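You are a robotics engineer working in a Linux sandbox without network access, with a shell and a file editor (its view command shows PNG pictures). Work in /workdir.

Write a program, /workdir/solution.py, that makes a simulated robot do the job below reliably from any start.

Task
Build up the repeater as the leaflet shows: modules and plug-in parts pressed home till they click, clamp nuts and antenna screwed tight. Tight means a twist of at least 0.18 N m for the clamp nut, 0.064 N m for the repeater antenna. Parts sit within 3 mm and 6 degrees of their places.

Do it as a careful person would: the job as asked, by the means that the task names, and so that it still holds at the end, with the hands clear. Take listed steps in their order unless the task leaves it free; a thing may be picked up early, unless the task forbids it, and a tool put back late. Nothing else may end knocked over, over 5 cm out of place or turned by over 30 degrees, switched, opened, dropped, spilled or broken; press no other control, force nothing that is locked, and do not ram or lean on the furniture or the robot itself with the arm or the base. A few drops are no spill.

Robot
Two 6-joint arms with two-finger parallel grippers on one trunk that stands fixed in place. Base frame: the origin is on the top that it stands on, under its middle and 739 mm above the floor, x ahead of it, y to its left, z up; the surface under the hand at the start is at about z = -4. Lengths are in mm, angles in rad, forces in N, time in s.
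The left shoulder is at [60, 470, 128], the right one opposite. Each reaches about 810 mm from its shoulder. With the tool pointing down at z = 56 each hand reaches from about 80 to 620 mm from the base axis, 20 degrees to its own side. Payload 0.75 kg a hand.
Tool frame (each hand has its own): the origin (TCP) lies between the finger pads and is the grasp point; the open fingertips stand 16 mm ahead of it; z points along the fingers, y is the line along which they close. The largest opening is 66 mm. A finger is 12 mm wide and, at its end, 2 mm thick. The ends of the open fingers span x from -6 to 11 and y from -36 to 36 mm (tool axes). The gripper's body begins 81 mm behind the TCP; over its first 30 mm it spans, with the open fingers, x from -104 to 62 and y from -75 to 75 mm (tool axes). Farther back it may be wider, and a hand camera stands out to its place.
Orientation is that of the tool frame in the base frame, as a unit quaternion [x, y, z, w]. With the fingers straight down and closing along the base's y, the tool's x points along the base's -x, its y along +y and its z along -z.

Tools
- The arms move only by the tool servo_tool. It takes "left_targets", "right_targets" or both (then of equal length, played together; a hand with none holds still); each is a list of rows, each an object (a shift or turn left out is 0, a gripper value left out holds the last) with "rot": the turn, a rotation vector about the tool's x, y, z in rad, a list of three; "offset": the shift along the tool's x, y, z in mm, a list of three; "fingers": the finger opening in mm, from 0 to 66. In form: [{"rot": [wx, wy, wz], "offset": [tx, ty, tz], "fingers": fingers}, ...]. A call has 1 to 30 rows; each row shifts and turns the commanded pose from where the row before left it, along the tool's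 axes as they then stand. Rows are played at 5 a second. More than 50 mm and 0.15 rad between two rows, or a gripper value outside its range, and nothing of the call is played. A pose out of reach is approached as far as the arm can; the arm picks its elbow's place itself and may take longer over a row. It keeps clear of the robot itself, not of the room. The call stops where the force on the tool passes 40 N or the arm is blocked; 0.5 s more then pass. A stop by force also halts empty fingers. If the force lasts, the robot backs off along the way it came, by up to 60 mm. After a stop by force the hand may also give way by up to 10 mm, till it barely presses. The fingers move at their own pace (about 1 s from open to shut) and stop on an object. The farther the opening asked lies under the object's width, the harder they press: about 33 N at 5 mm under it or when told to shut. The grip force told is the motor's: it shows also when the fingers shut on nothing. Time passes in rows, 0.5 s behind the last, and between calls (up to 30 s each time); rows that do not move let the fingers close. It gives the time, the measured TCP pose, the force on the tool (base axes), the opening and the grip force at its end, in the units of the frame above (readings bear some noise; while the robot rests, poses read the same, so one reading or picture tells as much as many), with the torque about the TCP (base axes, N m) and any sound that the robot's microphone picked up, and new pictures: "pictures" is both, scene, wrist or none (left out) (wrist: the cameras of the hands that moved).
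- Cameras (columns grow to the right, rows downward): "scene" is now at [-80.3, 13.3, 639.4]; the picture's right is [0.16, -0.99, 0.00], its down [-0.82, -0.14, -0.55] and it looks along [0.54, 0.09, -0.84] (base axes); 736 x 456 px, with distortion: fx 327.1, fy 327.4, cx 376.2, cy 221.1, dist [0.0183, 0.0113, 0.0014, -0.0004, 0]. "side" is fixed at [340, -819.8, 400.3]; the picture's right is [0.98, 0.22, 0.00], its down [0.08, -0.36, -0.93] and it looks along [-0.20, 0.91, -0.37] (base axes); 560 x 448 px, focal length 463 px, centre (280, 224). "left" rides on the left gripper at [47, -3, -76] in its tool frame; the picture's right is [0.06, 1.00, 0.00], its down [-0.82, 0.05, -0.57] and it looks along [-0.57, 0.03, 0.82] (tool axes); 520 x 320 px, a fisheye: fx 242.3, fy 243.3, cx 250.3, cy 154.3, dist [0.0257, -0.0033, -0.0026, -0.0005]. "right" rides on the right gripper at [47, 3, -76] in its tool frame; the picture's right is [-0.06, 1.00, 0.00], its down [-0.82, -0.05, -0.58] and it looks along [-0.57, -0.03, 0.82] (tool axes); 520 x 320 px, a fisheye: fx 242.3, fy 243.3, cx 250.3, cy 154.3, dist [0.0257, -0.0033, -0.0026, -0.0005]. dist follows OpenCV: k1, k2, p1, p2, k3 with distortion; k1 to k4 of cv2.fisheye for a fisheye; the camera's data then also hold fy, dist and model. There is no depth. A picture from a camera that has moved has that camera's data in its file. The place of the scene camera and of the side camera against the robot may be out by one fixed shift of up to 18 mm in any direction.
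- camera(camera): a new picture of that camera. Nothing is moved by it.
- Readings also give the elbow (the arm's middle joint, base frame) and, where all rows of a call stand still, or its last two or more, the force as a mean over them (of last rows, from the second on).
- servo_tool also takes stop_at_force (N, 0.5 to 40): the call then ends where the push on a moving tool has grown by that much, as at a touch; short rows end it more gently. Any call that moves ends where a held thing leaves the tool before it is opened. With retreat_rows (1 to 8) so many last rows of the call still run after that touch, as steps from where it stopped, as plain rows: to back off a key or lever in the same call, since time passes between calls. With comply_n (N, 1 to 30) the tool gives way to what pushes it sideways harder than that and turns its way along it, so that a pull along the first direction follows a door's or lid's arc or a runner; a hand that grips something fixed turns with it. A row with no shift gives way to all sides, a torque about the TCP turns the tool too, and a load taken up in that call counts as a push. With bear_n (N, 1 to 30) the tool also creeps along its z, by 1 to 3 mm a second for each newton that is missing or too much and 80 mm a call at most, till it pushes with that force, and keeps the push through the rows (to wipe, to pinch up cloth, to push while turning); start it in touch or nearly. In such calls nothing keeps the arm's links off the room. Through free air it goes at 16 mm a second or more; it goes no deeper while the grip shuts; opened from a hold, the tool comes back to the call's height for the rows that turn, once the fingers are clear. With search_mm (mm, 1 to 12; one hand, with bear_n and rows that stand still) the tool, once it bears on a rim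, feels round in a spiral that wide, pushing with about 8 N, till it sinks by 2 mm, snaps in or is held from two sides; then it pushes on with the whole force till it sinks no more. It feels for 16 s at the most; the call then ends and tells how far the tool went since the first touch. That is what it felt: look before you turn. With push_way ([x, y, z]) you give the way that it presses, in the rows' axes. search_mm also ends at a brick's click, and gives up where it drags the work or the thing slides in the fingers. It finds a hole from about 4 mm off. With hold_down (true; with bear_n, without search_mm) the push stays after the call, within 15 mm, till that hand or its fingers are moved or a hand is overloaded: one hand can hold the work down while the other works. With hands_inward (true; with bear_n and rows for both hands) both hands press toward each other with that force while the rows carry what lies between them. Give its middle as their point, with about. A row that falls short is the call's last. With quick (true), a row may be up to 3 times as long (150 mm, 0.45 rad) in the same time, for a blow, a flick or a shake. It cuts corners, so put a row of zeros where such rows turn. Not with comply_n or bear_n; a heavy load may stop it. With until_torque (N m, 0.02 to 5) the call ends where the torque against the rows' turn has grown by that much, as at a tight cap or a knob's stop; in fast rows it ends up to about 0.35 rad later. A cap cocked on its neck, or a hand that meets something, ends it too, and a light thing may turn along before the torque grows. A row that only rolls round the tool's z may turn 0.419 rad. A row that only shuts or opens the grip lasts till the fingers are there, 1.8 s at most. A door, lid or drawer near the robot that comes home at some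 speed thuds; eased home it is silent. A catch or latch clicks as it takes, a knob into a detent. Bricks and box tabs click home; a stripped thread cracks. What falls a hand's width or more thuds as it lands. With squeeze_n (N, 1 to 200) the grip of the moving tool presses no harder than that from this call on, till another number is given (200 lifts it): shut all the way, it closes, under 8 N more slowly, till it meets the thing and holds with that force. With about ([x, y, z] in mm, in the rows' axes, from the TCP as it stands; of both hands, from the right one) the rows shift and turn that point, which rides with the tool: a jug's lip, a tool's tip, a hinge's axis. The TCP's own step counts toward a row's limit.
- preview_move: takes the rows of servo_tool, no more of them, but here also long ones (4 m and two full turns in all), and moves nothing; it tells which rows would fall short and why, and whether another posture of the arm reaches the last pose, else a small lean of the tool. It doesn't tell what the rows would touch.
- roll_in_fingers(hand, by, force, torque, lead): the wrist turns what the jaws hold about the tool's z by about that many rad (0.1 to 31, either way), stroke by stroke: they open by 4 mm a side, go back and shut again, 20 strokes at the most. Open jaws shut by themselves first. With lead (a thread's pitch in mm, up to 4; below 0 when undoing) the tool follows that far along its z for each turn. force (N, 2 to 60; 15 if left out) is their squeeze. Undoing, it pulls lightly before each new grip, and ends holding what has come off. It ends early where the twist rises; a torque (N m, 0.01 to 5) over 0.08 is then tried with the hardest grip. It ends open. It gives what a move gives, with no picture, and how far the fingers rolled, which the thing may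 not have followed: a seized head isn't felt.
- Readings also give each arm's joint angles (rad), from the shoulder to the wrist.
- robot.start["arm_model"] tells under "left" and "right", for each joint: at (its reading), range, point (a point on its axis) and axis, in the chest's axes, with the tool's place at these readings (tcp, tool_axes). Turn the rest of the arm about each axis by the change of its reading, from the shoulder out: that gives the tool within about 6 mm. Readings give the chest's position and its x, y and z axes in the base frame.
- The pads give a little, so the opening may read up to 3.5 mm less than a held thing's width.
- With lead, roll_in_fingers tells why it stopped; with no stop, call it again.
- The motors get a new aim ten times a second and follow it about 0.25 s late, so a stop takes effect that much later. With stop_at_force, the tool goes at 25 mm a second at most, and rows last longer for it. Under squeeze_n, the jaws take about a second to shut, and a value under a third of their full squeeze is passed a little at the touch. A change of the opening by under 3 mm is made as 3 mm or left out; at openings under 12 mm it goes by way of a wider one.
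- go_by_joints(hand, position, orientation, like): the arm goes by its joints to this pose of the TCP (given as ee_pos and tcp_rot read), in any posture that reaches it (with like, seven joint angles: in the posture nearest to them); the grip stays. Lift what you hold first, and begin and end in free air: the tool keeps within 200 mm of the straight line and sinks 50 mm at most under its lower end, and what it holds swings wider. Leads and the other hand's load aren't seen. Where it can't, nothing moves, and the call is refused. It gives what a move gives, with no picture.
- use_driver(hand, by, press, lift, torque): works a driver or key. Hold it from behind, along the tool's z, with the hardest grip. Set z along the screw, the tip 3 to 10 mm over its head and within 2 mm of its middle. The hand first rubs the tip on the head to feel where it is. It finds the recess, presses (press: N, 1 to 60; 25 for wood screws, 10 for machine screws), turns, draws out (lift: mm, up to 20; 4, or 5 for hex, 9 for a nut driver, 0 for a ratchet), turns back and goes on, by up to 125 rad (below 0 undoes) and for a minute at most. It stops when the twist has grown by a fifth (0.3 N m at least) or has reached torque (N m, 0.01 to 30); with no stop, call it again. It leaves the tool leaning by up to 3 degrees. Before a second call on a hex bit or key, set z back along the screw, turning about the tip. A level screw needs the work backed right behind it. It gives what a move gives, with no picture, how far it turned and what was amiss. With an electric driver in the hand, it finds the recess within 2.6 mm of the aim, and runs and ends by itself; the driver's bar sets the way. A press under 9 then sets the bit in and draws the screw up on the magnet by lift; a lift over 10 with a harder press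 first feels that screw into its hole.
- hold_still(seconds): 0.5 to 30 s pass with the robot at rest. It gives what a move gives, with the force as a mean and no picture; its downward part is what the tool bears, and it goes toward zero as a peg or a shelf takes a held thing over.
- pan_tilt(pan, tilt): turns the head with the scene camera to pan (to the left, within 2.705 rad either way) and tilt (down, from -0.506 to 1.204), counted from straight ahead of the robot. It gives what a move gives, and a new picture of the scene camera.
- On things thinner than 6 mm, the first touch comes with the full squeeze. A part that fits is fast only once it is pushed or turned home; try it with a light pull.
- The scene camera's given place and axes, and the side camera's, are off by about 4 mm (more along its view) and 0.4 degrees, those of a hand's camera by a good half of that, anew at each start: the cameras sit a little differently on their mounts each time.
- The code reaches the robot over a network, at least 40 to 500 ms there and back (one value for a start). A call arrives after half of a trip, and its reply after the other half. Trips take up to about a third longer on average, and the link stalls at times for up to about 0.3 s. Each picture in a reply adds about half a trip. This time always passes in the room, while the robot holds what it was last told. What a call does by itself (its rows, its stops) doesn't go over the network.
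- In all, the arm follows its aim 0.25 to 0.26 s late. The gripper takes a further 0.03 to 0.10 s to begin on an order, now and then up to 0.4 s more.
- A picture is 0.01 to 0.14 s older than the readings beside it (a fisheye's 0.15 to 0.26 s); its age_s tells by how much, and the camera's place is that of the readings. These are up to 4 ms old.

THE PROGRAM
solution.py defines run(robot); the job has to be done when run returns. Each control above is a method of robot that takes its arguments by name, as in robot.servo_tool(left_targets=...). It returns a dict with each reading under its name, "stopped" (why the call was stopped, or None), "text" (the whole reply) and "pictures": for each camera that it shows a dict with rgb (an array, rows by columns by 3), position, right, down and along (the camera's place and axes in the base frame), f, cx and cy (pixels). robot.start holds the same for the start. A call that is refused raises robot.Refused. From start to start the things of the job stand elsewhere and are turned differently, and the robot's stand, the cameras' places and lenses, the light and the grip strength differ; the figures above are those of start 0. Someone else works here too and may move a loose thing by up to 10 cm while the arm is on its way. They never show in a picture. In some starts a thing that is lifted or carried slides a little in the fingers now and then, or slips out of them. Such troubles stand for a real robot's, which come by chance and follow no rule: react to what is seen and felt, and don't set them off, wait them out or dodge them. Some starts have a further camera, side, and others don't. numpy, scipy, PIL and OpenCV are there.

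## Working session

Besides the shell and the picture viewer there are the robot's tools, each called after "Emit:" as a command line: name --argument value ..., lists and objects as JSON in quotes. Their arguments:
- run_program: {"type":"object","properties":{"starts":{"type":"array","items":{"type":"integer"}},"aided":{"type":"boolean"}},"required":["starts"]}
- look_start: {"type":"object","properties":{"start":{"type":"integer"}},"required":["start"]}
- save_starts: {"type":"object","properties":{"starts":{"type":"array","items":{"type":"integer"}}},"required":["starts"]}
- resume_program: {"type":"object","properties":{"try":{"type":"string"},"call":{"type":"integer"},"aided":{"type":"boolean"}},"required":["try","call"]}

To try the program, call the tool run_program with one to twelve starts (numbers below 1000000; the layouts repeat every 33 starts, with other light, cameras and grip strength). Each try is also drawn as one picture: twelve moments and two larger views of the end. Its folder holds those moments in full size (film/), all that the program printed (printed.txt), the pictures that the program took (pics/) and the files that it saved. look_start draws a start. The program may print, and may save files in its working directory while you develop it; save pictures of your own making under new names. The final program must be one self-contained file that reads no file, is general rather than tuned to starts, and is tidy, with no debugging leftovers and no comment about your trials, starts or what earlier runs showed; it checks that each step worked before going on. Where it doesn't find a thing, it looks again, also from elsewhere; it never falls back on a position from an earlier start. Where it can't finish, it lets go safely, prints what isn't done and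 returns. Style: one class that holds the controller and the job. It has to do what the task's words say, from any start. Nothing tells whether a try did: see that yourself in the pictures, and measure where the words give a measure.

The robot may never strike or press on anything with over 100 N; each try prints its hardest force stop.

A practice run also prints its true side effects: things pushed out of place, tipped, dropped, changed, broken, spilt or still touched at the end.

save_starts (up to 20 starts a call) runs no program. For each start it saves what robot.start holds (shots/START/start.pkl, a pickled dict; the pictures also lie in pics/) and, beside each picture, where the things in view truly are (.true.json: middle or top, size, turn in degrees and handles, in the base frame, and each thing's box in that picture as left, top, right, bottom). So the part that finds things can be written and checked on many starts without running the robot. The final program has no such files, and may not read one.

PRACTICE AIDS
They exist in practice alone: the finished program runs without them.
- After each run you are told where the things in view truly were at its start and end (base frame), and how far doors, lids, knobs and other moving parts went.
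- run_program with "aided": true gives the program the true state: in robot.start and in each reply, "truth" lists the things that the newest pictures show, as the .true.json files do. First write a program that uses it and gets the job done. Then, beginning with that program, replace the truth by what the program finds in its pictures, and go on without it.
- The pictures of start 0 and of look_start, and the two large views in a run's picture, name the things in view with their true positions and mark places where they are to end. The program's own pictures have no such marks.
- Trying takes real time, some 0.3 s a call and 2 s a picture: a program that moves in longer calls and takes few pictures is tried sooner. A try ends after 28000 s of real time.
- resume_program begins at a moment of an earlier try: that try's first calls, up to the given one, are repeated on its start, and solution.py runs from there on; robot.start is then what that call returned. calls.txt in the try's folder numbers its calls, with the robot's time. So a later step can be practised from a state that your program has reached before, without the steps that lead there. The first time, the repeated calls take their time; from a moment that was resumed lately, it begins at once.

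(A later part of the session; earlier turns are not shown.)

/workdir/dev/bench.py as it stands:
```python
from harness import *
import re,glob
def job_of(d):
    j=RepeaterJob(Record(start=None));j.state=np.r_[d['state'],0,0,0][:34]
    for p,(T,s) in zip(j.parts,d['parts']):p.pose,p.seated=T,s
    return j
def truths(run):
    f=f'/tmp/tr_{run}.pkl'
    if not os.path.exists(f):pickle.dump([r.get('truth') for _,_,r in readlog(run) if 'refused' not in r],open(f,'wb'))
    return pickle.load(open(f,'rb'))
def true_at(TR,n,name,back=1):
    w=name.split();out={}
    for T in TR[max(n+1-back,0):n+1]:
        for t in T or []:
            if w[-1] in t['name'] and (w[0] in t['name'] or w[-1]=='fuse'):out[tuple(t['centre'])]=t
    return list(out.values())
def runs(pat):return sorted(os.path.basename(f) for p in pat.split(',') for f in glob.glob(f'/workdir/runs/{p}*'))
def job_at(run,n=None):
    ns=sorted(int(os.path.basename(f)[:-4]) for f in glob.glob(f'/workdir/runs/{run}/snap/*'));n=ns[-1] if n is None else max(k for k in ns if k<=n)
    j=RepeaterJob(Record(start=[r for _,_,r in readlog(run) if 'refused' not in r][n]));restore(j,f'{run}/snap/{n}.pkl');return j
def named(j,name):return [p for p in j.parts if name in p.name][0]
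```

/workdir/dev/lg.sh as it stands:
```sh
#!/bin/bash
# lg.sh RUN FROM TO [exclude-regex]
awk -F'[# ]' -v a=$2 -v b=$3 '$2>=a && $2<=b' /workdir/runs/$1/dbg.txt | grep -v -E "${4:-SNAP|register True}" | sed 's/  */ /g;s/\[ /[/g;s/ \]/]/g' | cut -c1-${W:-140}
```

```bash
cd /workdir; W=170 dev/lg.sh 033_start304 118 186 "SNAP|register True|found"; cat src/p6b_search.py
```

```text
#120 381 fingers 66 -> 66.0 off [0.1 -0. -0.] moved [0.1 -0.1 0.1] 0.0
#121 383 PLAN control module left w32 c3.2 g0.3 -70>20 seat
#124 398 approach 0.84/111 [-312.7 136.5 48.3 80.4 -47.5 -47.4]
#126 402 settle [-2.3 1.7 -0.6] [-6.1 -1. 3.4]
#129 408 fingers 0 -> 31.6 off [-1.8 -0.8 0.2] moved [0.6 0.2 -0.4] 28.9
#130 411 grip 0.81/124 [-0. -0.1 1.2 0.2 -0.1 -0.3]
#132 422 grip 0.75/124 [-0. -0.3 1.1 0.8 0.1 -0.4]
#133 425 grip 0.75/124 [-0.1 -0.1 1.5 1.1 -0. -0.3]
#136 430 grip 0.76/124 [-0. 0. 1.7 1.6 0. -0.3]
#136 430 miss [-0. 1.5 22.7 0.7 0. 0.1] [5.6 -6.5 1.7] out aim [0. 0.] lag [-0.1 0.6 3.1]
#141 438 grip 0.76/124 [-0.1 -0.2 1.4 0.7 0. -0.2]
#141 438 miss [0.2 0.7 19. -0.6 -0.4 0.5] [2.8 -2.9 2.4] IN aim [0. -0.5] lag [-0.1 2.2 6.8]
#144 442 fingers 37 -> 36.7 off [0. 0.1 0.3] moved [-0.7 0.3 0.1] 0.0
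#145 445 check_seat 0.81/115 [-0.3 1.7 16.7 1.1 0.3 0.4]
#145 445 MISHAP control module it does not stand in its seat
#148 449 inspect control module left 0.45 False [25. 0. 64.] [-0. 0. 1.] [0.91]
#149 458 inspect control module left 0.45 True [25. -0. 64.] [-0. 0. 1.] [0.91, 0.88]
#149 458 SEARCH control module [25. -1. 64.] .41* .27 .39
#150 469 inspect control module left 0.45 False [25. 0. 64.] [-0. 0. 1.] [0.9]
#151 476 inspect control module left 0.45 True [25. -0. 64.] [-0. 0. 1.] [0.9, 0.88]
#151 476 SEARCH control module None .36 .30 .27 .30 .27 .30 .39 .39
#151 476 CALL survey
#165 546 SEARCH control module None 
#165 546 SEARCH control module None 
#165 546 MISHAP control module it is not seen
#166 554 CALL survey
#183 627 SEARCH control module [18. 5. 57.] .31 .56*
#184 635 inspect control module left 0.40 False [26. 0. 62.] [0. -0. 1.] [0.81]
#185 643 inspect control module left 0.44 True [26. -0. 64.] [0. 0. 1.] [0.87, 0.89]
#185 643 SEARCH control module None 
#185 643 SEARCH control module None 
#185 643 MISHAP control module it is not seen
#186 653 CALL survey

    # ------------------------------------------------------------ finding the parts

    def supports(self, part):
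        """The wide things that the part may rest on, as (model, pose) pairs."""
        return [(TABLE, self.bench()), *self.hiders()[:2], *self.pads] + [
            (other.model, other.pose) for other in self.parts[:4] if other.pose is not None and other is not part]

    def is_taken(self, part, pose):
        """Whether the part's middle would lie in the body of one that is already fast."""
        fast = [(Record(boxes=other.model.boxes[:1]), other.pose) for other in self.parts if other.seated]
        return clearance(balls_at(pose, np.r_[part.middle, 1][None]), fast) < 0

    def feet(self, part, point):
        """Points near this one at each height at which the part may rest there."""
        around = point + max(0.4 * np.median(part.size), 12) * np.array([0 * EX, EX, -EX, EY, -EY])
        levels = on_top(around, self.supports(part))[:, 2]
        if part.kind == "bar":
            return [at(*point[:2], z) for z in np.unique([levels.max(), *self.bench()[2, 3] + (0, BAR_REST)])]
        stacked = np.maximum(levels, on_top(around, self.hiders(part))[:, 2])
        return [at(*point[:2], z) for z in np.unique([*levels, stacked[0], stacked.max()])]

    def survey(self):
        """Looks the whole bench over with the head's camera and the hands', each time from other sides."""
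        self.park()
        self.command("pan_tilt", pan=0.1, tilt=1.1)
        scene, again = self.last_view("scene"), self.state[BENCH_PLACE].any()
        if again:
            self.register(scene)
        elif not self.find_bench(scene):
            raise RuntimeError("the chassis and the tray are not seen")
        views = []
        for hand, outlooks in OUTLOOKS.items():
            for x, y, bearing in outlooks + again * self.dice.uniform(-50, 50, np.shape(outlooks)):
                views.append(self.look_at([hand], place(self.bench(), at(x, y, 10)), 300, bearing=bearing * DEG))
        for view in filter(None, views):
            view.pose = self.camera_of(view, self.state)
        return [scene, *filter(None, views)]

    def search(self, parts, views):
        """Gives each of these parts the pose that the views bear out best, or else only a trace of where it may be."""
        lasts = {part.name: [] if part.pose is None else [part.pose] for part in parts}
        for part in parts:
            part.pose = None
        x, y = np.meshgrid(np.arange(-600, 720, GRID), np.arange(-420, 360, GRID))
        ground = on_top(place(self.bench(), np.dstack([x, y, 0 * x])), self.supports(parts[0]))
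        parts = sorted(parts, key=lambda part: (part.size.max() < 100, part.holder is None, PAINTS[part.paint] is None,
                                                -part.size.max()))
        for height, group in itertools.groupby(parts, lambda part: 22 if part.size.max() > 100 else 8):
            drapes = [drape(view, ground + height * EZ, self.bodies()[1:]) for view in views]
            for part in group:
                hints = [place(pose, part.middle) for pose in lasts[part.name]]
                hints += [] if part.holder is None else [place(self.tray(), part.holder)]
                hints = [np.unravel_index(norm((ground - point)[..., :2]).argmin(), x.shape) for point in hints]
                others = [(other.model, other.pose) for other in self.parts if other.pose is not None
                          and (PAINTS[part.paint] is None or other.paint == part.paint)]
                image = sum(paint_map(drapes, ground, tint) for tint in part.tints)
                cells = [(i, j) for i, j in (*hints, *blobs(image, part, 24))
                         if all(norm(ground[i, j, :2] - point[:2]) > 22 for point in part.ruled_out)
                         and clearance(np.r_[ground[i, j] + height * EZ, 0][None], others) > 2]
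                best, part.trace = 0.4, shift(*ground[cells[0]]) @ part.rests[0] if cells else None
                for (rank, (i, j)), choice in itertools.product(enumerate(cells), range(min(len(views), 2))):
                    if best > 0.84 - 0.005 * rank:
                        break
                    view = views[np.argsort([-weights[i - 2:i + 3, j - 2:j + 3].sum() for _, weights in drapes])[choice]]
                    result = recognise([view], part, self.feet(part, ground[i, j]), 1.3 * height, self.hiders(part),
                                       lasts[part.name] if (i, j) in hints[:1] else ())
                    merit = result.belief - 0.005 * rank + 0.2 * ((i, j) in hints and result.belief > 0.55)
                    if merit > best and not self.is_taken(part, result.pose):
                        best, part.pose = merit + 0.04, result.pose
                for view in views:
                    view.slopes.clear()

    def take_stock(self):
        """Finds the bench, the parts and the pad that the clamp bar lies on."""
        self.search(self.parts, self.survey())
        for part in self.parts:
            if part.kind == "bar" and part.pose is not None:
                pose = shift(*part.pose[:2, 3], self.bench()[2, 3] + BAR_REST) @ turn("z", heading(part.pose[:2, 0]))
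                self.pads = [(BAR_PAD, pose)]

    def inspect(self, part, views):
        """Looks closely at a part, from more sides till it is clear how it lies; gives the belief in that, if any."""
        looks, sides = [], []
        standing = self.chassis() @ part.seat @ shift(z=part.proud)
        for count in range(5):
            point = place(part.pose, part.middle)
            toward = unit(min((shoulder - point for shoulder in SHOULDERS.values()), key=norm)) - 1.3 * sum(sides)
            aslant = max(unit(part.sides @ part.pose[:3, :3].T), key=lambda side: side[:2] @ toward[:2] - 9 * (side[2] < 0.2))
            sides.append(aslant if count or on_end(part, part.pose) else EZ)
            view = self.look_at(HANDS, point, 125 + part.size.max() / 2, sides[-1], without=part)
            if view is None:
                break
            looks.append(view)
            guesses = [pose for pose in (part.pose, standing) if norm(place(pose, part.middle) - point) < 30]
            result = recognise(looks[-3:], part, self.feet(part, point), 14, self.hiders(part), guesses)
            if result.belief < min(0.36 + 0.1 * count, 0.54) or self.is_taken(part, result.pose):
                break
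            part.pose = result.pose
            if result.belief > (0.56 if count else 0.78) and (result.sure or self.in_seat(part)):
                self.check_neighbours(part, view)
                return result.belief
        views += looks[-1:]
        return 0.0

    def check_neighbours(self, part, view):
        """Brings the poses of the other loose parts in a close view up to date."""
        for other in self.parts:
            if other is part or other.seated or other.pose is None or norm((other.pose - view.pose)[:3, 3]) > 260:
                continue
            last, result = other.pose, refit([view], other, other.pose, RESTING * 1.5, self.hiders(other))
            if result.sought[0] > 20 and result.share > 0.55:
                other.pose = result.pose
            elif result.sought[0] > 20 and result.share < 0.3:
                self.search([other], [view])
                if other.pose is None or norm((other.pose - last)[:3, 3]) > 130:
                    other.pose = last

    def locate(self, part):
        """Finds a part: where it was last, else nearby, else anywhere on the bench.

        Much on the bench is grey, so a weak find of a grey part counts only if there is no better one.
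        """
        views, last, finds = [], part.pose, [(0.0, None)]

        def confirmed():
            point, belief = place(part.pose, part.middle), self.inspect(part, views)
            if belief and (belief > 0.68 or PAINTS[part.paint] or self.in_seat(part)):
                part.ruled_out.clear()
                return True
            part.ruled_out.append(point)
            finds.append((belief, part.pose))
            return False

        def found(tries):
            for _ in range(tries * bool(views)):
                self.search([part], views)
                if part.pose is None or confirmed():
                    return part.pose is not None
            return False

        if last is not None:
            if confirmed():
                return
            if not finds[-1][0]:
                part.ruled_out.pop()
            point = on_top(place(last, part.middle[None]), self.supports(part))[0]
            views += filter(None, [self.look_at(HANDS, point, 260, bearing=bearing) for bearing in (-1.6, 1.6)])
            if found(2):
                return
        views = self.survey()
        if found(2):
            return
        self.search([other for other in self.parts if not other.seated], views)
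        if not found(3):
            part.ruled_out = part.ruled_out[2:] if part.pose is not None else []
            _, part.pose = max(finds, key=lambda find: find[0])
            if part.pose is None:
                raise RuntimeError("it is not seen")
```

```bash
cd /workdir && cat src/p5b_find.py
```

```text
RESTING, LEANING = np.array([3, 3, 0.9, 0.01, 0.01, 0.08]), np.array([3, 3, 5, 0.2, 0.2, 0.1])
GRID = 4.0


def glance(view, shape, pose, reach, hiders=(), plane=(EX, EY)):
    """Slides a model in a plane by up to the reach; gives the best agreement with the picture, and its pose."""
    line = outline(sight_of(view, shape, pose, hiders=hiders))
    if len(line.pixels) < 8:
        return 0.0, pose
    pitch = 2.0 / np.median(norm(line.flow[:, 0, :3]))
    steps = np.arange(-int(reach / pitch), int(reach / pitch) + 1) * pitch
    slides = np.stack(np.meshgrid(steps, steps), -1).reshape(-1, 2) @ plane
    skip = 1 + len(line.pixels) // 90
    scores = agreement(view, line, np.tensordot(slides @ view.pose[:3, :3], line.flow[::skip, :, :3], (1, 2)), skip)
    return scores.max() / (line.weights.sum() + 3) * line.unhidden ** 0.5, shift(*slides[scores.argmax()]) @ pose


def markings(views, part, pose, hiders):
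    """How well the painted and the bare spots bear out a module's front and its top, each from -1 to 1."""
    points, normals = place(pose, part.spots[:, :3]), part.spots[:, 3:6] @ pose[:3, :3].T
    votes, counts, bare, axes = 0, 1, chroma((100, 96, 88)), abs(part.spots[:, 4:6])
    for view in views:
        pixels, eye = pixels_of(view, points), view.pose[:3, 3]
        seen = (dot(unit(eye - points), normals) > 0.25) & lookup(view.clear, pixels) & unhidden(eye, points, hiders)
        strength = ((chroma(sample(view.rgb, pixels[None])[0]) - bare) / (chroma(PAINTS[part.paint]) - bare)).real
        votes += seen * np.clip((strength - 0.23) / 0.14, -1, 1) * part.spots[:, 6] @ axes
        counts += seen @ axes
    return votes / counts


def plainness(views, part, pose):
    """How well the ends of a nut or knob bear out a pose, from -1 to 1: the top is plain, the underside is not."""
    nutlike, votes = part.kind == "nut", [0.0]
    radii, levels, limit = (np.arange(4.8, 10.6, 0.4), (4, 14), 0.05) if nutlike else (np.arange(-6, 7, 3), (0, 17), 0.65)
    spokes = np.outer(np.exp(np.arange(32) * np.pi / 16 * 1j), radii)
    for view in views:
        facing = unit(place(inverse(pose), view.pose[:3, 3]) - part.middle)[2]
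        points = place(pose, np.dstack([spokes.real, spokes.imag, np.full(spokes.shape, levels[int(facing > 0)])]))
        level = np.log(sample(view.rgb, pixels_of(view, points)).reshape(8, 4, -1, 3).mean((1, 3)) + 8)
        ripple = np.median((level[:, 4:] + level[:, :-4] - 2 * level[:, 2:-2]).max(1))
        if abs(facing) > 0.55:
            votes.append(np.sign(facing) * np.clip(2 - 2 * ripple / limit, -1, 0.3 if nutlike and abs(facing) > 0.95 else 0.8))
    return max(votes, key=abs)


def credit(view, part, pose, hiders):
    """How far a fit is to be believed: less where the paint doesn't keep to its outline or much is hidden."""
    line = outline(sight_of(view, part.model, pose, hiders=hiders))
    own = np.isin(line.paints, [PAINT_NAMES.index(part.paint), PAINT_NAMES.index("any")])
    if not own.any():
        return 0.55 * line.unhidden
    inset = np.clip(2.5 * norm(line.flow[own, :1, :3]), 1.5, 4) * line.normals[own]
    found = chroma(sample(view.rgb, line.pixels[own] + np.array([-inset, inset])))
    if PAINTS[part.paint] is None:
        return min(1, 0.3 + np.mean(abs(found[0]) < 0.085)) * line.unhidden ** 0.6
    ratio = found / chroma(PAINTS[part.paint])
    within, beyond = np.mean((abs(np.angle(ratio)) < 0.2) & (abs(ratio) > [[0.35], [0.6]]) & (abs(ratio) < 1.45), 1)
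    return min(1, 0.3 + 1.4 * within) * min(1, 1.1 - beyond) * line.unhidden ** 0.2


def refit(views, part, pose, spread, hiders=(), tries=2):
    """The part's pose near a guess; the spread is that of shifts of its middle and of turns about it."""
    middle, back = pose @ shift(*part.middle), shift(*-part.middle)

    def sights_at(x):
        errors = shift(*np.r_[x[6:], 0, 0, 0].reshape(-1, 3).T)
        return [sight_of(view, part.model, nudged(middle, x) @ back, error @ view.pose, hiders)
                for view, error in zip(views, errors)]

    root = np.eye(3 + 3 * len(views))
    root[:6, :6] = np.diag(spread) if np.ndim(spread) == 1 else spread
    result = fit(sights_at, root, tries)
    result.pose = nudged(middle, result.x) @ back
    return result


def best_of(views, part, poses, reach, spread, hiders=(), plane=(EX, EY), unlikely=lambda pose: 0):
    """Fits from the few poses that look likeliest at a glance at the last view."""
    guesses = sorted((glance(views[-1], part.model, pose, reach, hiders, plane) for pose in poses),
                     key=lambda guess: unlikely(guess[1]) - guess[0])
    return [refit(views, part, pose, spread, hiders, 0) for _, pose in guesses[:3 + len(poses) // 15]]


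def unsound(part, pose, supports):
    """Whether the part can't rest so: sunk in the bench, on its pins on the table, or with nothing near under it."""
    skin, middle = place(pose, part.balls[:, :3]), place(pose, part.middle)
    under, lowest = np.r_[middle + (skin - middle) * 0.9, [middle]], skin[:, 2].min()
    borne = lowest - on_top(under, supports)[:, 2] < 6 + BAR_REST * (part.kind == "bar")
    low, high = part.model.boxes[0]
    core = balls_at(pose, np.array(list(itertools.product(*zip(low + 3.5, high - 3.5), [0]))))
    on_pins = part.kind in FLAT_PLUGS and pose[2, 2] > 0.8
    sunk = any((shape is TABLE and lowest < frame[2, 3] + (9 if on_pins else -3))
               or ((shape is CHASSIS or shape is TRAY) and clearance(core, [(shape, frame)]) < -1) for shape, frame in supports)
    return sunk or not (borne[-1] or (borne[:-1] & borne[-2::-1]).any())


def on_end(part, pose):
    return abs(pose[2, part.size.argmax()]) > 0.8


def propped(part, pose):
    """Poses in which the part leans on something with one of its four sides."""
    pivot = shift(*part.middle)
    poses = np.array([pose @ pivot @ turn("xyz"[axis], angle) @ inverse(pivot)
                      for axis in np.argsort(abs(pose[2, :3]))[:2] for angle in (-0.55, 0.55)])
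    levels = place(np.r_[[pose], poses], part.balls[:, :3])[..., 2].min(1)
    return shift(z=0.8 * (levels[0] - levels[1:])) @ poses


def recognise(views, part, feet, reach, hiders=(), guesses=()):
    """The likeliest way for the part to rest near one of some points on its supports, or near a guess.

    The result's belief tells how well the pictures bear it out, and sure whether they tell its ends apart.
    """
    flips, poses = {"module": "xyz", "nut": "x", "knob": "x"}.get(part.kind, ""), []
    step = np.clip(0.045 * norm(views[-1].pose[:3, 3] - feet[0]) / part.size.max(), 0.05, 0.3)
    for foot, rest in itertools.product(feet, part.rests[::1 + (part.kind in ("module", "knob"))] + part.stands):
        turns = max(len(part.twins) if abs(rest[2, 2]) > 0.9 else 1, 2 if flips else 1)
        poses += list(shift(*foot) @ turn("z", np.arange(0, 6.28 / turns, step)) @ rest)

    def flatness(pose):
        return max(((pose @ part.twins)[:, 2, :3] @ rest[2, :3]).max() for rest in part.rests)

    def unlikely(pose):
        return 0.15 * (part.holder is None and flatness(pose) < 0.7)

    def merit(result):
        result.belief = result.share * max(credit(view, part, result.pose, hiders) for view in views)
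        result.belief *= 0.5 if unsound(part, result.pose, hiders) else min(0.3 + result.sought.sum() / 13, 1)
        return result.belief * result.sought.sum() / (result.sought.sum() + 4) - unlikely(result.pose)

    def ends(result):
        if part.kind == "module":
            return markings(views, part, result.pose, hiders)
        return np.full(2, plainness(views, part, result.pose))

    best = max(best_of(views, part, poses, reach, RESTING, hiders, unlikely=unlikely), key=merit)
    best = max(best, *(refit(views, part, pose, RESTING, hiders) for pose in (*guesses, best.pose)), key=merit)
    if 0.4 * (not guesses) < best.belief < 0.8:
        poses = [*guesses, best.pose, *(propped(part, best.pose) if guesses else ())]
        leaning = max((refit(views, part, pose, LEANING, hiders, 3) for pose in poses), key=merit)
        best = leaning if leaning.belief > best.belief + 0.12 else best
    told = not flips
    if flips:
        body = part.model.boxes[0][:, 2].mean()
        pivot = shift(z=body if tipped(best.pose) else min(part.middle[2], body))
        results = [best] + [refit(views, part, best.pose @ pivot @ turn(axis, np.pi) @ inverse(pivot), RESTING, hiders, 1)
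                            for axis in flips]
        best = max(results, key=lambda result: merit(result) + 0.15 * ends(result).sum())
        collared = part.kind == "nut" and tipped(best.pose) and merit(best) > min(map(merit, results)) + 0.08
        told = collared or ends(best).min() > 0.45
    plain = flatness(best.pose) > 0.97 and part.kind != "antenna" and not on_end(part, best.pose)
    best.sure = told and (plain or len(views) > 1)
    return best


def on_top(points, supports):
    """The points, raised or lowered to the highest of the (model, pose) supports at each."""
    level = np.full(points.shape[:-1], -np.inf)
    for shape, pose in supports:
        own, flat = place(inverse(pose), points), np.argsort(abs(pose[2, :3]))[:2]
        for box in shape.boxes:
            over = ((own[..., flat] > box[0, flat]) & (own[..., flat] < box[1, flat])).all(-1)
            level[over] = np.maximum(level[over], place(pose, box)[:, 2].max())
    return np.concatenate([points[..., :2], level[..., None]], -1)


def lies_on(upper, lower):
    """Whether one part lies higher than another and reaches over it."""
    def overlaps(part, other):
        core = place(part.pose, part.middle + 0.75 * (part.balls[:, :3] - part.middle))
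        return np.isfinite(on_top(core, [(other.model, other.pose)])[:, 2]).any()

    return (place(upper.pose, upper.middle)[2] > place(lower.pose, lower.middle)[2] + 2
            and (overlaps(upper, lower) or overlaps(lower, upper)))


def drape(view, ground, hiders):
    """The view's colours on a grid of points, and how much each of them counts."""
    points = place(inverse(view.pose), ground)
    pixels = project(view, points)
    seen = lookup(view.clear, pixels) & (points[..., 2] > 0)
    seen[seen] = unhidden(view.pose[:3, 3], ground[seen], hiders)
    steepness = (view.pose[2, 3] - ground[..., 2]) / norm(points)
    return sample(view.rgb, pixels), np.float32(seen * np.maximum(steepness - 0.3, 0) * (300 / norm(points)) ** 2)


def paint_map(drapes, ground, paint):
    """How much each point of the grid stands out in the paint from its surroundings at the same height."""
    total, tiers = 0, np.rint(ground[..., 2] - ground[..., 2].min())
    gain = np.where((tiers == TRAY_AT[2]) & (paint == "light"), 4, 1)
    plain = PAINTS[paint] is None or paint in ("beige", "brown")
    for colours, weights in drapes:
        level = np.float32(likeness(colours, paint))
        for tier, limit in itertools.product(np.unique(tiers), (np.inf, 1, 0.5) if plain else ()):
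            some = np.float32((tiers == tier) & (weights > 0) & (abs(level) < limit))
            level -= (tiers == tier) * cv2.blur(level * some, (31, 31)) / (cv2.blur(some, (31, 31)) + 1e-4)
        greyness = np.clip(1.8 - 14 * abs(chroma(colours)), 0, 1) if PAINTS[paint] is None else 1
        total += weights * greyness * np.clip(gain * level, 0, 1.5)
    return total / (sum(weights for _, weights in drapes) + 0.01)


def blobs(image, part, count):
    """The cells of a paint map in which the part's footprint stands out most; thin, longer streaks don't count."""
    width, length = np.sort(part.size)[1:] / 2 / GRID
    x, y = np.mgrid[(slice(-int(length) - 4, int(length) + 5),) * 2]
    yaws = np.arange(0, np.pi, min(0.2, 0.6 * width / length))[:, None, None]
    along, across = abs(x * np.cos(yaws) + y * np.sin(yaws)), abs(y * np.cos(yaws) - x * np.sin(yaws))
    if part.kind != "module":
        image = image - np.max([cv2.morphologyEx(image, cv2.MORPH_OPEN, np.uint8(line))
                                for line in (along < length + 3.5) & (across < 0.5)], 0)
    score = np.zeros_like(image)
    for out in np.maximum(along - length, across - width):
        inner, ring = out < 0, (out > 1) & (out < 4)
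        score = np.maximum(score, cv2.filter2D(image, -1, inner / inner.sum() - 0.8 * ring / ring.sum()))
    peaks = np.argwhere((score == ndimage.maximum_filter(score, int(width + length) + 1)) & (score > 0.06))
    return peaks[np.argsort(-score[tuple(peaks.T)])[:count]]


def find_grip(view, part, tool, grips, expected):
    """How a part sits in the fingers, and whether it has left the grips that it had so far."""
    def merit(result):
        return result.found.sum() / (result.sought.sum() + 8)

    spread = np.kron(np.eye(2), tool[:3, :3]) * [1.5, 0.6, 1.5, 0.012, 0.02, 0.012]
    stays, grip = max(((refit([view], part, tool @ grip, spread), grip) for grip in grips),
                      key=lambda pair: merit(pair[0]) - 0.004 * pair[0].strain ** 2)
    if stays.share > expected - 0.08 and stays.strain < 2.5:
        return stays, False
    x, z, angle = (a.ravel() for a in np.meshgrid(range(-18, 19, 6), range(-12, 25, 6), np.arange(-24, 25, 8) * DEG))
    pivot = tool @ shift(*PAD)
    poses = pivot @ shift(x, 0, z) @ turn("y", angle) @ shift(*-PAD) @ grip
    poses = poses[(abs(place(inverse(poses), pivot[:3, 3]) - part.middle) < part.size / 2 + 7).all(1)]

    def unlikely(pose):
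        step = step_of(inverse(pivot) @ pose @ inverse(grip) @ shift(*PAD))
        return ({"bar": 0.015, "antenna": 0.008}.get(part.kind, 0.004) * norm(step[:3])
                + (1.2 if part.kind == "knob" else 0.4) * norm(step[3:]))

    loose = spread * [2, 1, 2, 1, 2.5, 1]
    slid = best_of([view], part, poses, 3.5, loose, plane=tool[:3, :3:2].T, unlikely=unlikely)
    best = max(stays, *slid, key=lambda result: merit(result) - unlikely(result.pose) + 0.03 * (result is stays))
    if part.kind in FLAT_PLUGS:
        reverse = refit([view], part, best.pose @ shift(z=part.top) @ turn("y", np.pi), loose)
        best = reverse if merit(reverse) > merit(best) + 0.15 else best
    return best, True


def plumbed(view, part, pose, known):
    """The pose, moved along the line of sight to where the part is if it has at most slid down from a known pose."""
    middle = place(pose, part.middle)
    sight, step = unit(middle - view.pose[:3, 3]), place(known, part.middle) - middle
    weighed = sight * (1, 1, 2 if norm(np.cross(sight, step)) < 2.2 else 0.03)
    return shift(*sight * (weighed @ step) / (weighed @ sight)) @ pose
```

```bash
cd /workdir && cat src/p4_things.py && sed -n 1,174p src/p5_kit.py
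```

```text
# ---------------------------------------------------------------- the bench and the kit
# The bench's frame and the chassis's lie on the table under the chassis: x to the right, y to the rear.

def at(x, y, z):
    return np.array([x, y, z], float)


BAYS = {"red": -78, "blue": -26, "green": 26, "yellow": 78}
BAY_FLOOR, CHASSIS_TOP, MODULE_TOP, STUD_TOP = 12.0, 40.0, 72.0, 88.3
POST_X, POST_Y, BAR_REST = 116.0, 46.0, 12.0
SOCKET = at(117.8, -50.1, 50.5)
TRAY_AT = at(300, 10, 18)


def chassis_model():
    pieces = [solid((-136, y - 7, 0), (136, y + 7, CHASSIS_TOP - 0.6)) for y in (-68.5, 67.5)]
    ribs = np.r_[-136, np.add.outer(list(BAYS.values()), (-16.8, 16.8)).ravel(), 136]
    pieces += [solid((a, -75, 0), (b, 75, CHASSIS_TOP - 0.6)) for a, b in ribs.reshape(-1, 2)]
    for paint, x in BAYS.items():
        pieces += [oblong(at(x, -0.9, CHASSIS_TOP - 0.5), 33.7, 122.1, "dark"), oblong(at(x, 0, 13), 8.5, 60.5, "light"),
                   oblong(at(x, -75.6, 32.5), 32.4, 9.1, paint, up=EZ)]
    for x in (-POST_X, POST_X):
        pieces += [disc(at(x, POST_Y, MODULE_TOP + 0.3), 14.1, "light"),
                   solid((x - 6, POST_Y - 6, 0), (x + 6, POST_Y + 6, MODULE_TOP)),
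                   solid((x - 2.3, POST_Y - 2.3, 0), (x + 2.3, POST_Y + 2.3, STUD_TOP))]
    return model(*pieces, disc(SOCKET, 18.2, "light"), solid(SOCKET - (8, 8, 12), SOCKET + (8, 8, 0)),
                 solid(SOCKET - (2.5, 2.5, 0), SOCKET + (2.5, 2.5, 9)), solid((-136, -75, 0), (136, 75, BAY_FLOOR - 0.5)))


def tray_model():
    pieces = [oblong(TRAY_AT, 240, 209.8, "light"), solid(TRAY_AT - (120, 105, 18), TRAY_AT + (120, 105, 0))]
    pieces += [disc(TRAY_AT + (x + dx, -80.1, 0), 6.7, "dark") for x in (-90, -30, 30) for dx in (-17, 17)]
    pieces += [oblong(TRAY_AT + (x, -27, 0), 14.1, 7, "dark") for x in (-90, -30, 30, 90)]
    return model(*pieces, *(oblong(TRAY_AT + (x, 26, 0), 22.2, 5, "dark") for x in (-90, -30)))


def fingers_model(width):
    """The edges of the fingers that their own camera sees against what lies behind."""
    edges = []
    for ends in ([(14.84, 15, -14), (8.58, 2.53, 16.37)], [(8.58, 0, 16.37), (-1.09, 0, 16.38)],
                 [(-1.09, 0, 16.38), (-17.57, 4.48, -30)]):
        ends = np.array(ends) + width / 2 * EY
        edges += [strokes(*pair, 0 * EX, 0 * EX, "dark", spacing=1.5) for pair in (ends, ends[::-1] * (1, -1, 1))]
    return Record(edges=np.vstack(edges), screens=[], mirrors=())


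CHASSIS, TRAY = chassis_model(), tray_model()
BAR_PAD = model(solid((-88, -16, -BAR_REST), (88, 16, -1)))
TABLE = model(solid((-1500, -1500, -100), (1500, 1500, 0)))
ROOM = model(solid((-800, -900, 0), (-600, 500, 900)), solid((-800, 362, 0), (1500, 600, 900)))
OTHER_KIT = model(solid((485, -48, 0), (730, 92, 22)), solid((485, -85, 15), (730, 115, 50)),
                  solid((640, -90, 0), (730, 110, 90)), solid((715, -150, 0), (1400, 400, 330)))
LEAFLET = model(solid((-215, 0, -120), (215, 300, 0)))
LEAFLET_AT = shift(0, 152, 0) @ turn("x", 56 * DEG)
STAND = model(solid((-50, -50, 0), (50, 50, 60)), solid((-25, -58, 0), (25, 58, 45)), solid((-58, -25, 0), (58, 25, 45)),
              solid((-200, -30, 0), (28, 30, 200)), solid((-250, -60, 200), (0, 60, 720)),
              *(solid((-200, y - 106, -20), (60, y + 106, 80)) for y in (-470, 470)))
ARM_BASE = model(*(solid((-x, -y, -20), (x, y, z)) for x, y, z in ((104, 43, 80), (43, 104, 80), (58, 24, 200), (24, 58, 200))))
ARM_BASES = [(ARM_BASE, shift(*shoulder[:2]) @ turn("z", angle)) for shoulder in SHOULDERS.values() for angle in (0, np.pi / 4)]


def pinches(frame, width, points, angles, depths, final=True, cost=0.0):
    """Grasps that close along a frame's y, come from its z turned by an angle, and reach a depth past a point.

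    Each row holds the tool's pose in the part's frame, the width, a cost and whether the part can be
    seated from it. Earlier points and depths are preferred.
    """
    rows = []
    for (i, point), angle, (k, depth), flip in itertools.product(enumerate(points), angles, enumerate(depths), (0, np.pi)):
        pose = shift(*point) @ frame @ turn("y", np.pi + angle * DEG) @ turn("z", flip) @ shift(*(depth * EZ - FINGER_TIP))
        rows.append(np.r_[pose.ravel(), width, cost + 0.35 * i + 0.3 * k, final])
    return np.array(rows)


def fits_hand(shape, rows):
    """Which grasps keep the hand off the part, and the fingertips too when it stands off."""
    poses, body = rows[:, :16].reshape(-1, 4, 4), [(shape, np.eye(4))]
    return ((clearance(balls_at(poses, HAND_BALLS), body) > 8)
            & (clearance(balls_at(poses, finger_balls(rows[0, 16] + 4)), body) > 1)
            & (clearance(balls_at(poses @ shift(z=-STANDOFF), finger_balls(0)), body) > 6))


STANDOFF = 48.0
ACROSS_X, ACROSS_Y, ACROSS_Z = turn("z", np.pi / 2), np.eye(4), turn("x", np.pi / 2)
UPRIGHT, UPSIDE_DOWN = np.eye(4), turn("x", np.pi)
ON_BACK, ON_FRONT = turn("x", -np.pi / 2), turn("x", np.pi / 2)
ON_LEFT, ON_RIGHT = turn("y", -np.pi / 2), turn("y", np.pi / 2)


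# By kind: how proud of its seat a part stands till it is made fast, how far it may tilt there,
# and from which side, in its own frame, a camera best sees how it lies.
KINDS = {"module": (11, 0.06, (1, 1.3, 1)), "bar": (2, 0.05, (0.3, 0.5, 1)), "nut": (6, 0.15, (0.4, 0.4, 1)),
         "link": (2, 0.2, (0.5, 1, 0.5)), "fuse": (4.5, 0.4, (0.5, 1, 0.5)), "crystal": (2, 0.25, (0.5, 1, 0.5)),
         "knob": (2, 0.2, (0.5, 0.5, 1)), "key": (4, 0.15, (0.5, 1, 0.7)), "antenna": (3.5, 0.12, (1, 1, 1))}
FLAT_PLUGS = ("link", "fuse", "crystal", "key")
PLUGS = (*FLAT_PLUGS, "knob")


def part_of(name, kind, paint, shape, seat, depth, grasps, rests, turns, spots=()):
    """A part of the kit: its seat in the chassis's frame, how deep it goes in, and in how many turns it looks alike."""
    low, high = np.min(shape.boxes, (0, 1)), np.max(shape.boxes, (0, 1))
    corners = np.array(list(itertools.product(*zip(low, high))))
    skin = np.array(list(itertools.product(*(np.linspace(a, b, int((b - a) / 16) + 2) for a, b in zip(low, high)))))
    middle, grasps = (low + high) / 2, np.vstack([rows[fits_hand(shape, rows)] for rows in grasps])
    slant = np.arccos(unit(place(grasps[:, :16].reshape(-1, 4, 4), HAND_CAMERA))[:, 2]) / DEG
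    views = 0.04 * np.maximum(abs(slant - 34) - 16, 0) + 5 * (slant > 55)
    proud, tilt, side = KINDS[kind]
    return Record(
        proud=proud, tilt=tilt, sides=np.array(list(itertools.product((-1, 1), repeat=3))) * side,
        lift=75.0 if kind == "module" else 40.0,
        name=name, kind=kind, paint=paint, model=shape, seat=shift(*seat), depth=depth, spots=np.reshape(spots, (-1, 7)),
        middle=middle, size=high - low, top=high[2], balls=np.c_[skin, np.zeros(len(skin))],
        rests=[shift(z=-place(rest, corners - middle)[:, 2].min()) @ rest @ shift(*-middle) for rest in rests],
        twins=turn("z", np.arange(turns) * 2 * np.pi / turns),
        grasps=Record(poses=grasps[:, :16].reshape(-1, 4, 4), widths=grasps[:, 16], costs=grasps[:, 17],
                      final=grasps[:, 18] > 0, views=views),
        tints=[paint], stands=[], holder=None, pose=None, trace=None, seated=False, ruled_out=[], misses=0)


def module(name, paint, slot):
    body = block(32, 119.3, 2.5, 59.9, paint, 0.9)
    body.edges = body.edges[body.edges[:, 8] > -0.5]
    at_foot = body.edges[:, 11] < -0.5
    body.edges[at_foot, 9:12] = -body.edges[at_foot, 6:9]
    body.boxes = solid((-16, -60, 0), (16, 60, 60)).boxes
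    pieces = [body, oblong(at(0, 32.7, 60), 24.8, 6.3, "dark"), oblong(at(0, -60, 46.1), 29.8, 9.3, "light", up=EZ)]
    pieces += [disc(at(x, -60, z), 4, "light", EZ) for x in (-11, 11) for z in (34.1, 55)]
    pieces += [oblong(at(16 * side, 0, 30), 70.2, 30.3, "light", side * EY, EZ) for side in (-1, 1)]
    pieces += [disc(at(x, LINK_Y, 60), 5.3, "dark") for x in (-9, 9) if abs(BAYS[paint] + x) < 80]
    pieces += [oblong(at(0, FRONT_Y, 60), *slot, "dark"),
               rod(4.3, (60, 70), "light", y=REAR_Y) if paint == "green" else oblong(at(0, REAR_Y, 60), *slot, "dark")]
    spots = [(x, 60 * side, z, 0, side, 0, side) for x in (-8, -4, 0, 4, 8) for z in (44, 48) for side in (-1, 1)]
    spots += [(x, y, 30 + 30 * side, 0, 0, side, side) for x in (-8, 8) for y in (-38, -25, 0, 25, 42) for side in (-1, 1)]
    grasps = [pinches(ACROSS_X, 32, [(0, 0, 42), (0, -18, 42), (0, 18, 42)], range(-180, 180, 10), [3]),
              pinches(ACROSS_Z, 60, [(0, -4, 30), (0, -30, 30), (0, 34, 30)], range(0, 360, 10), [3, -4], final=False)]
    return part_of(name, "module", paint, model(*pieces), (BAYS[paint], -0.3, BAY_FLOOR), 25.3, grasps,
                   [ON_LEFT, ON_RIGHT, UPRIGHT, UPSIDE_DOWN, ON_BACK, ON_FRONT], 1, spots)


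def plug(name, kind, paint, shape, x, y, body, depth):
    """A flat plug-in part; its frame lies under the middle of its body."""
    width, thickness, height = body
    span = height if kind == "link" else height + depth
    grasps = [pinches(ACROSS_X, width, [(0, 0, height - d) for d in (11, 8.5, 6)], np.arange(-135, 136, 7.5), [4, 2, 0]),
              pinches(ACROSS_Y, thickness, [(0, 0, height - 12)], range(-30, 31, 15), [0], cost=0.3),
              pinches(ACROSS_Y, thickness, [(0, 0, height - 12)], (-90, -60, -45, 45, 60, 90), [0], cost=1.5),
              pinches(ACROSS_Z, span, [(0, 0, height - span / 2)], range(0, 360, 15), [3, 1], final=False, cost=1.5)]
    part = part_of(name, kind, paint, shape, (x, y, MODULE_TOP), depth, grasps, [ON_BACK, ON_LEFT, UPSIDE_DOWN], 2)
    part.rests, part.stands = part.rests[:1], part.rests[1:] + [UPRIGHT]
    return part


def on_faces(thickness, z, width, height, paint):
    """Print or trim on both faces of a flat part."""
    return [oblong(at(0, side * thickness / 2, z), width, height, paint, -side * EX, EZ) for side in (-1, 1)]


def link(name, paint, x):
    shape = model(weighted(block(43.8, 11.7, 0, 19.8, paint, 2.3), 0.5 if paint == "dark" else 1),
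                  *(weighted(rod(4.2, (-9.7, 0), "gold", x), 1.5) for x in (-17, 17)),
                  *on_faces(12.1, 11, 20, 6.4, "dark" if paint == "light" else "light"))
    return plug(name, "link", paint, shape, x, LINK_Y, (44, 12, 20), 10)


def fuse(name, y):
    shape = model(block(25.8, 9, 0, 19.9, "beige", 1), block(20.3, 3.7, -8, 1.5, "light", 1.5))
    return plug(name, "fuse", "beige", shape, BAYS["red"], y, (26, 9, 20), 8)


def crystal(name, paint, bay, y):
    shape = model(block(19.5, 10.3, -0.5, 23.4, paint, 2.5), *on_faces(11.4, 1, 20.7, 2.9, "light"),
                  block(12, 5.7, -8.4, 1, "gold", 1.5), solid((-10, -5.5, 0), (10, 5.5, 2)))
    return plug(name, "crystal", paint, shape, BAYS[bay], y, (20, 11, 24), 8)


def plan_key():
    shape = model(block(18, 9.2, 0, 34.2, "red", 2.5), block(12, 5.7, -8.4, 1, "gold", 1.5))
    part = plug("plan key", "key", "red", shape, BAYS["green"], FRONT_Y, (18, 9, 34), 8)
    part.holder = TRAY_AT + (90, -80, 0)
    return part


def knob():
    grasps = [pinches(ACROSS_X, 20, [(0, 0, 9)], np.arange(-180, 180, 7.5), [4, 1])]
    return part_of("squelch knob", "knob", "dark", model(rod(19.1, (0, 17), "dark")), (BAYS["green"], REAR_Y, MODULE_TOP), 10,
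                   grasps, [UPRIGHT, UPSIDE_DOWN, ON_BACK], 24)


def nut(name, x):
    shape = model(disc(at(0, 0, 14), 24.9, "any"), disc(at(0, 0, 14), 6, "dark"), disc(at(0, 0, 4), 24.9, "any", -EY),
                  disc(at(0, 0, 0), 13, "any", -EY), disc(at(0, 0, 0), 6, "dark", -EY),
                  solid((-12.5, -12.5, 4), (12.5, 12.5, 14)), solid((-6, -6, 0), (6, 6, 4)),
                  mirrors=[band(24.9, (4, 14)), band(13, (0, 3.7))])
    grasps = [pinches(ACROSS_X, 25, [(0, 0, 9)], np.arange(-180, 180, 7.5), [3.5, 2, 0])]
    part = part_of(name, "nut", "light", shape, (x, POST_Y, MODULE_TOP + 10), STUD_TOP - MODULE_TOP - 10, grasps,
                   [UPRIGHT, UPSIDE_DOWN, ON_BACK, ON_FRONT, turn("x", 0.75), turn("x", -0.75)], 24)
    part.rests, part.stands = part.rests[:3], part.rests[3:]
    # Bare metal is light only where it mirrors a lamp.
    part.tints.append("warm")
    return part


def antenna():
    body = rod((15.8, 15, 12.5, 11.7), (0, 24, 38, 84), "dark")
    body.edges = body.edges[body.edges[:, 8] < 0.5]
    shape = model(body, disc(at(0, 0, 84), 11.5, "any"))
    grasps = [pinches(ACROSS_X, 12, [(0, 0, 60), (0, 0, 45)], range(-75, 76, 15), [3])]
    part = part_of("antenna", "antenna", "dark", shape, SOCKET, 9, grasps, [ON_BACK], 24)
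    part.stands = [shift(z=-12), *shift(z=-12) @ turn("z", np.arange(0, 360, 60) * DEG) @ turn("x", 0.11)]
    part.holder = TRAY_AT + (90, 80, 0)
    return part


def clamp_bar():
    shape = model(oblong(at(0, 0, 10), 255.5, 15.4, "light"), solid((-128, -8, 0), (128, 8, 10)),
                  *(disc(at(x, 0, 10), 6.6, "dark") for x in (-POST_X, POST_X)))
    grasps = [pinches(ACROSS_Y, 16, [(0, 0, 5), (-15, 0, 5), (15, 0, 5)], range(-30, 31, 10), [2.5, 1])]
    return part_of("clamp bar", "bar", "light", shape, (0, POST_Y, MODULE_TOP), STUD_TOP - MODULE_TOP, grasps, [UPRIGHT], 2)


LINK_Y, FRONT_Y, REAR_Y = -48, -16, 14


def kit():
    """The parts in the leaflet's order."""
    return [module("power module", "red", (21.4, 4.5)), module("receiver module", "blue", (12.7, 6.1)),
            module("control module", "green", (12.7, 6.1)), module("transmitter module", "yellow", (12.7, 6.1)),
            clamp_bar(), nut("left clamp nut", -POST_X), nut("right clamp nut", POST_X),
            link("orange link", "orange", -52), link("white link", "light", 0), link("black link", "dark", 52),
            fuse("rear fuse", REAR_Y), fuse("front fuse", FRONT_Y),
            crystal("teal crystal", "teal", "blue", REAR_Y), crystal("purple crystal", "purple", "blue", FRONT_Y),
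            crystal("brown crystal", "brown", "yellow", REAR_Y), crystal("pink crystal", "pink", "yellow", FRONT_Y),
            knob(), plan_key(), antenna()]
```

```bash
cd /workdir && python dev/sum.py module $(ls runs | grep -E "^033_") | sed 's/i[0-9]* //g' | cut -c1-200; cd dev; python cr.py 3 420 150 '033_start304:control:140:152'
```

```text
298#20 power module: Plw60 -40>50 Plw32 -40>50 SLID0/1 (0.2,0.1 h19.9 f1) p6:11 p8:11 p13:9 p18:4 <snap> p20:1 109s 
298#57 receiver module: Plw60 40>-50 Plw32 50>-40 (0.2,0.1 h18.8 f2) p6:11 p8:10 p13:7 <snap> p15:1 95s 
298#94 control module: SEARCH SEARCH survey SEARCH SEARCH SEARCH !control module it is not seen survey SEARCH SEARCH !control module it is not seen Plw60 -60>30 set0 !control module the fingers are bl
298#321 transmitter module: Plw32 50>-40 (0.6,0.6 h22.1 f6) (0.5,-0.1 h19.1 f1) p6:11 p8:10 p13:8 p15:5 <snap> p17:0 72s 
300#20 power module: Plw60 30>-60 Plw32 60>-30 (-0.1,0.1 h19.8 f2) p6:12 p8:11 p13:10 <snap> p18:1 115s 
300#59 receiver module: Plw60 -20>70 Plw32 50>-40 (0.3,0.6 h19.4 f2) p6:11 p8:11 p13:9 p15:6 <snap> p17:0 95s 
300#95 control module: Plw60 -1>0 Plw60 -50>40 Plw32 50>-40 (0.3,0.5 h18.3 f3) p6:10 p11:9 p16:2 <snap> p18:0 136s 
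300#143 transmitter module: Plw60 20>-70 Plw32 50>-40 (-0.2,0.5 h17.7 f3) p6:10 p11:9 <snap> p16:0 98s 
302#19 power module: Plw32 -0>0 (-0.1,0.0 h19.9 f1) p6:11 p8:10 p13:10 <snap> p18:1 81s 
302#43 receiver module: Plw60 30>-60 Plw32 50>-40 (0.3,0.7 h18.9 f2) p6:10 p8:10 p13:9 p18:8 <snap> p23:0 104s 
302#83 control module: Plw60 40>-50 Plw32 50>-40 (-0.4,0.2 h19.5 f2) p6:10 p8:10 p13:9 <snap> p18:0 96s 
302#121 transmitter module: Plw60 -20>70 Plw32 50>-40 (-0.2,0.3 h19.1 f1) p6:11 p8:10 p13:9 p18:3 <snap> p20:-0 104s 
304#19 power module: Plw60 20>-70 !power module it is not where it was SEARCH Plw60 20>-70 set0 Plw32 60>-30 (-0.5,-0.1 h19.4 f1) p6:12 p8:10 p13:10 p18:5 <snap> p20:1 159s 
304#67 receiver module: Plw60 20>-70 Plw32 50>-40 (0.6,0.7 h19.7 f5) p6:10 p8:9 p13:8 <snap> p18:1 96s 
304#103 control module: Plw60 30>-60 Plw32 -70>20 set-1 (-0.0,1.5 h22.7 f2) (0.2,0.7 h19.0 f2) !l module it does not stand in its seat SEARCH SEARCH survey SEARCH SEARCH !control module it is not seen
312#20 power module: Plw60 30>-60 Plw32 60>-30 (-0.2,0.2 h20.1 f1) p6:12 p8:11 p13:10 <snap> p18:2 129s 
312#59 receiver module: Plw60 40>-50 Plw32 50>-40 (0.8,1.3 h23.4 f6) (0.9,0.1 h20.5 f3) p6:10 p8:10 p13:9 <snap> p18:0 115s 
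312#101 control module: Plw60 -20>70 Prw32 50>-40 (0.4,0.8 h18.9 f2) p6:10 p11:8 <snap> p16:0 115s 
312#140 transmitter module: Plw60 -40>50 Plw32 50>-40 (0.0,0.7 h18.8 f2) p6:10 p8:10 p13:9 <snap> p18:0 122s 
313#21 power module: Plw60 20>-70 Plw32 50>-40 SLID1/4 (1.2,0.3 h19.0 f0) p6:11 p11:9 p13:8 p18:2 <snap> p20:-1 125s 
313#59 receiver module: Plw60 -40>50 Plw32 50>-40 SLID4/0 (-0.0,-0.1 h19.9 f2) p6:10 p8:9 p13:8 <snap> p18:1 89s 
313#95 control module: Plw60 -50>40 Plw32 -70>20 SLID17/2 (0.1,1.2 h19.4 f2) p6:12 p8:10 p10:9 p15:8 <snap> p20:-0 122s 
313#138 transmitter module: Plw60 -30>60 Plw32 50>-40 set2 (-0.6,-0.1 h19.1 f1) p6:11 p8:11 p13:9 p15:8 p20:3 <snap> p22:-0 111s 
314#20 power module: Plw60 30>-60 Plw32 50>-40 (0.2,0.5 h20.1 f2) p6:12 p8:11 p13:9 p15:3 <snap> p17:1 114s 
314#57 receiver module: Prw60 -50>40 SLID1/1 Plw32 60>-30 SLID2/3 (-0.1,0.2 h21.0 f6) SLID1/4 (0.9,0.5 h20.8 f6) (0.7,0.6 h19.0 f2) p6:11 p8:10 p13:8 p15:4 <snap> p17:1 136s 
314#109 control module: Plw60 30>-60 Plw32 50>-40 (-0.7,0.0 h19.0 f2) p6:11 p11:10 p13:10 <snap> p18:1 100s 
314#147 transmitter module: Plw60 20>-70 Plw32 50>-40 (0.4,0.6 h18.9 f2) p6:12 p8:11 p13:9 p15:9 <snap> p20:1 101s 
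318#19 power module: Plw60 -30>60 SLID3/2 Plw32 50>-40 (-0.6,1.2 h19.1 f2) p6:11 p8:11 p13:10 p18:4 <snap> p20:1 119s 
318#57 receiver module: Plw60 -40>50 Plw32 50>-40 (0.6,1.2 h23.6 f8) (1.1,1.5 h24.8 f6) (0.2,-0.0 h20.5 f2) p6:10 p8:10 p13:5 <snap> p15:0 102s 
318#101 control module: SEARCH Plw60 -40>50 Plw32 40>-50 Prw32 0>0 (-0.6,0.5 h18.8 f3) p6:11 p8:10 p13:10 <snap> p18:0 173s 
318#160 transmitter module: Plw60 40>-50 Prw32 50>-40 SLID5/2 (-0.1,0.2 h18.9 f2) p6:13 p11:10 p13:8 <snap> p18:0 123s 
320#20 power module: Plw60 -40>50 Plw32 50>-40 (-0.1,0.4 h20.4 f2) p6:12 p8:11 p13:10 p15:8 <snap> p17:2 108s 
320#58 receiver module: Plw60 40>-50 Plw32 50>-40 (0.0,0.1 h20.0 f2) p6:11 p8:11 p13:9 p15:5 <snap> p17:1 104s 
320#97 control module: Plw60 30>-60 Plw32 -70>20 (-0.4,0.4 h18.9 f3) p6:11 p8:10 p13:9 p15:2 <snap> p17:0 115s 
320#139 transmitter module: Plw60 -40>50 Plw32 50>-40 (-0.1,0.1 h19.8 f1) p6:11 p8:10 p13:9 <snap> p18:0 92s 
321#21 power module: Plw60 30>-60 Plw32 -40>50 (-0.5,0.7 h19.4 f1) p6:10 p8:10 p13:8 p15:5 <snap> p17:-0 130s 
321#58 receiver module: Plw60 19>-70 Plw32 50>-40 (-0.2,-0.0 h19.7 f3) p6:11 p8:11 p13:9 p15:9 p20:3 <snap> p22:0 102s 
321#95 control module: Plw60 -30>60 Plw32 50>-40 (-0.7,-0.3 h19.1 f3) p6:11 p8:10 p13:9 p18:3 <snap> p20:-0 155s 
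321#141 transmitter module: Plw60 40>-50 Plw32 50>-40 (-0.1,-0.3 h19.2 f1) p6:11 p8:9 p10:8 p15:3 <snap> p17:-1 106s 
322#20 power module: SEARCH NOPLAN plan_drag Plw60 -40>50 Plw32 -70>20 (0.5,1.4 h19.9 f2) p6:11 p8:11 p13:9 <snap> p15:1 153s 
322#70 receiver module: Plw32 -0>0 (-0.1,0.3 h21.4 f4) (-0.0,0.1 h22.5 f8) SLID2/7 (-0.2,-5.2 h22.8 f7) (0.2,1.1 h18.8 f2) p6:11 p8:10 p13:9 p15:2 <snap> p17:0 73s 
322#109 control module: Plw60 -40>50 Plw32 50>-40 (-0.1,-0.0 h19.1 f2) p6:11 p8:10 p13:9 <snap> p18:1 94s 
322#147 transmitter module: Plw60 -30>60 Plw32 50>-40 set2 (-0.0,0.6 h18.8 f2) p6:10 p11:8 p13:4 <snap> p15:1 114s 
325#20 power module: Plw60 20>-70 Plw32 50>-40 SLID3/3 (-0.2,-0.0 h20.4 f1) p6:11 p8:11 p13:9 <snap> p18:2 129s 
325#57 receiver module: Plw60 -20>70 Plw32 -50>40 (0.3,0.3 h23.0 f5) (0.5,-0.9 h22.6 f6) (1.0,-0.1 h22.9 f4) (0.3,0.1 h23.7 f4) (0.2,2.0 h19.3 f2) p6:15 p11:15 p16:12 p18:8 <snap> p20:0 145s 
325#114 control module: Plw60 20>-70 Plw32 50>-40 (0.3,0.4 h18.7 f3) p6:10 p8:9 p13:8 <snap> p18:-0 111s 
325#150 transmitter module: Plw60 -30>60 Plw32 50>-40 (-0.0,0.2 h18.5 f2) p6:10 p8:9 p13:3 <snap> p15:0 116s 
6
```

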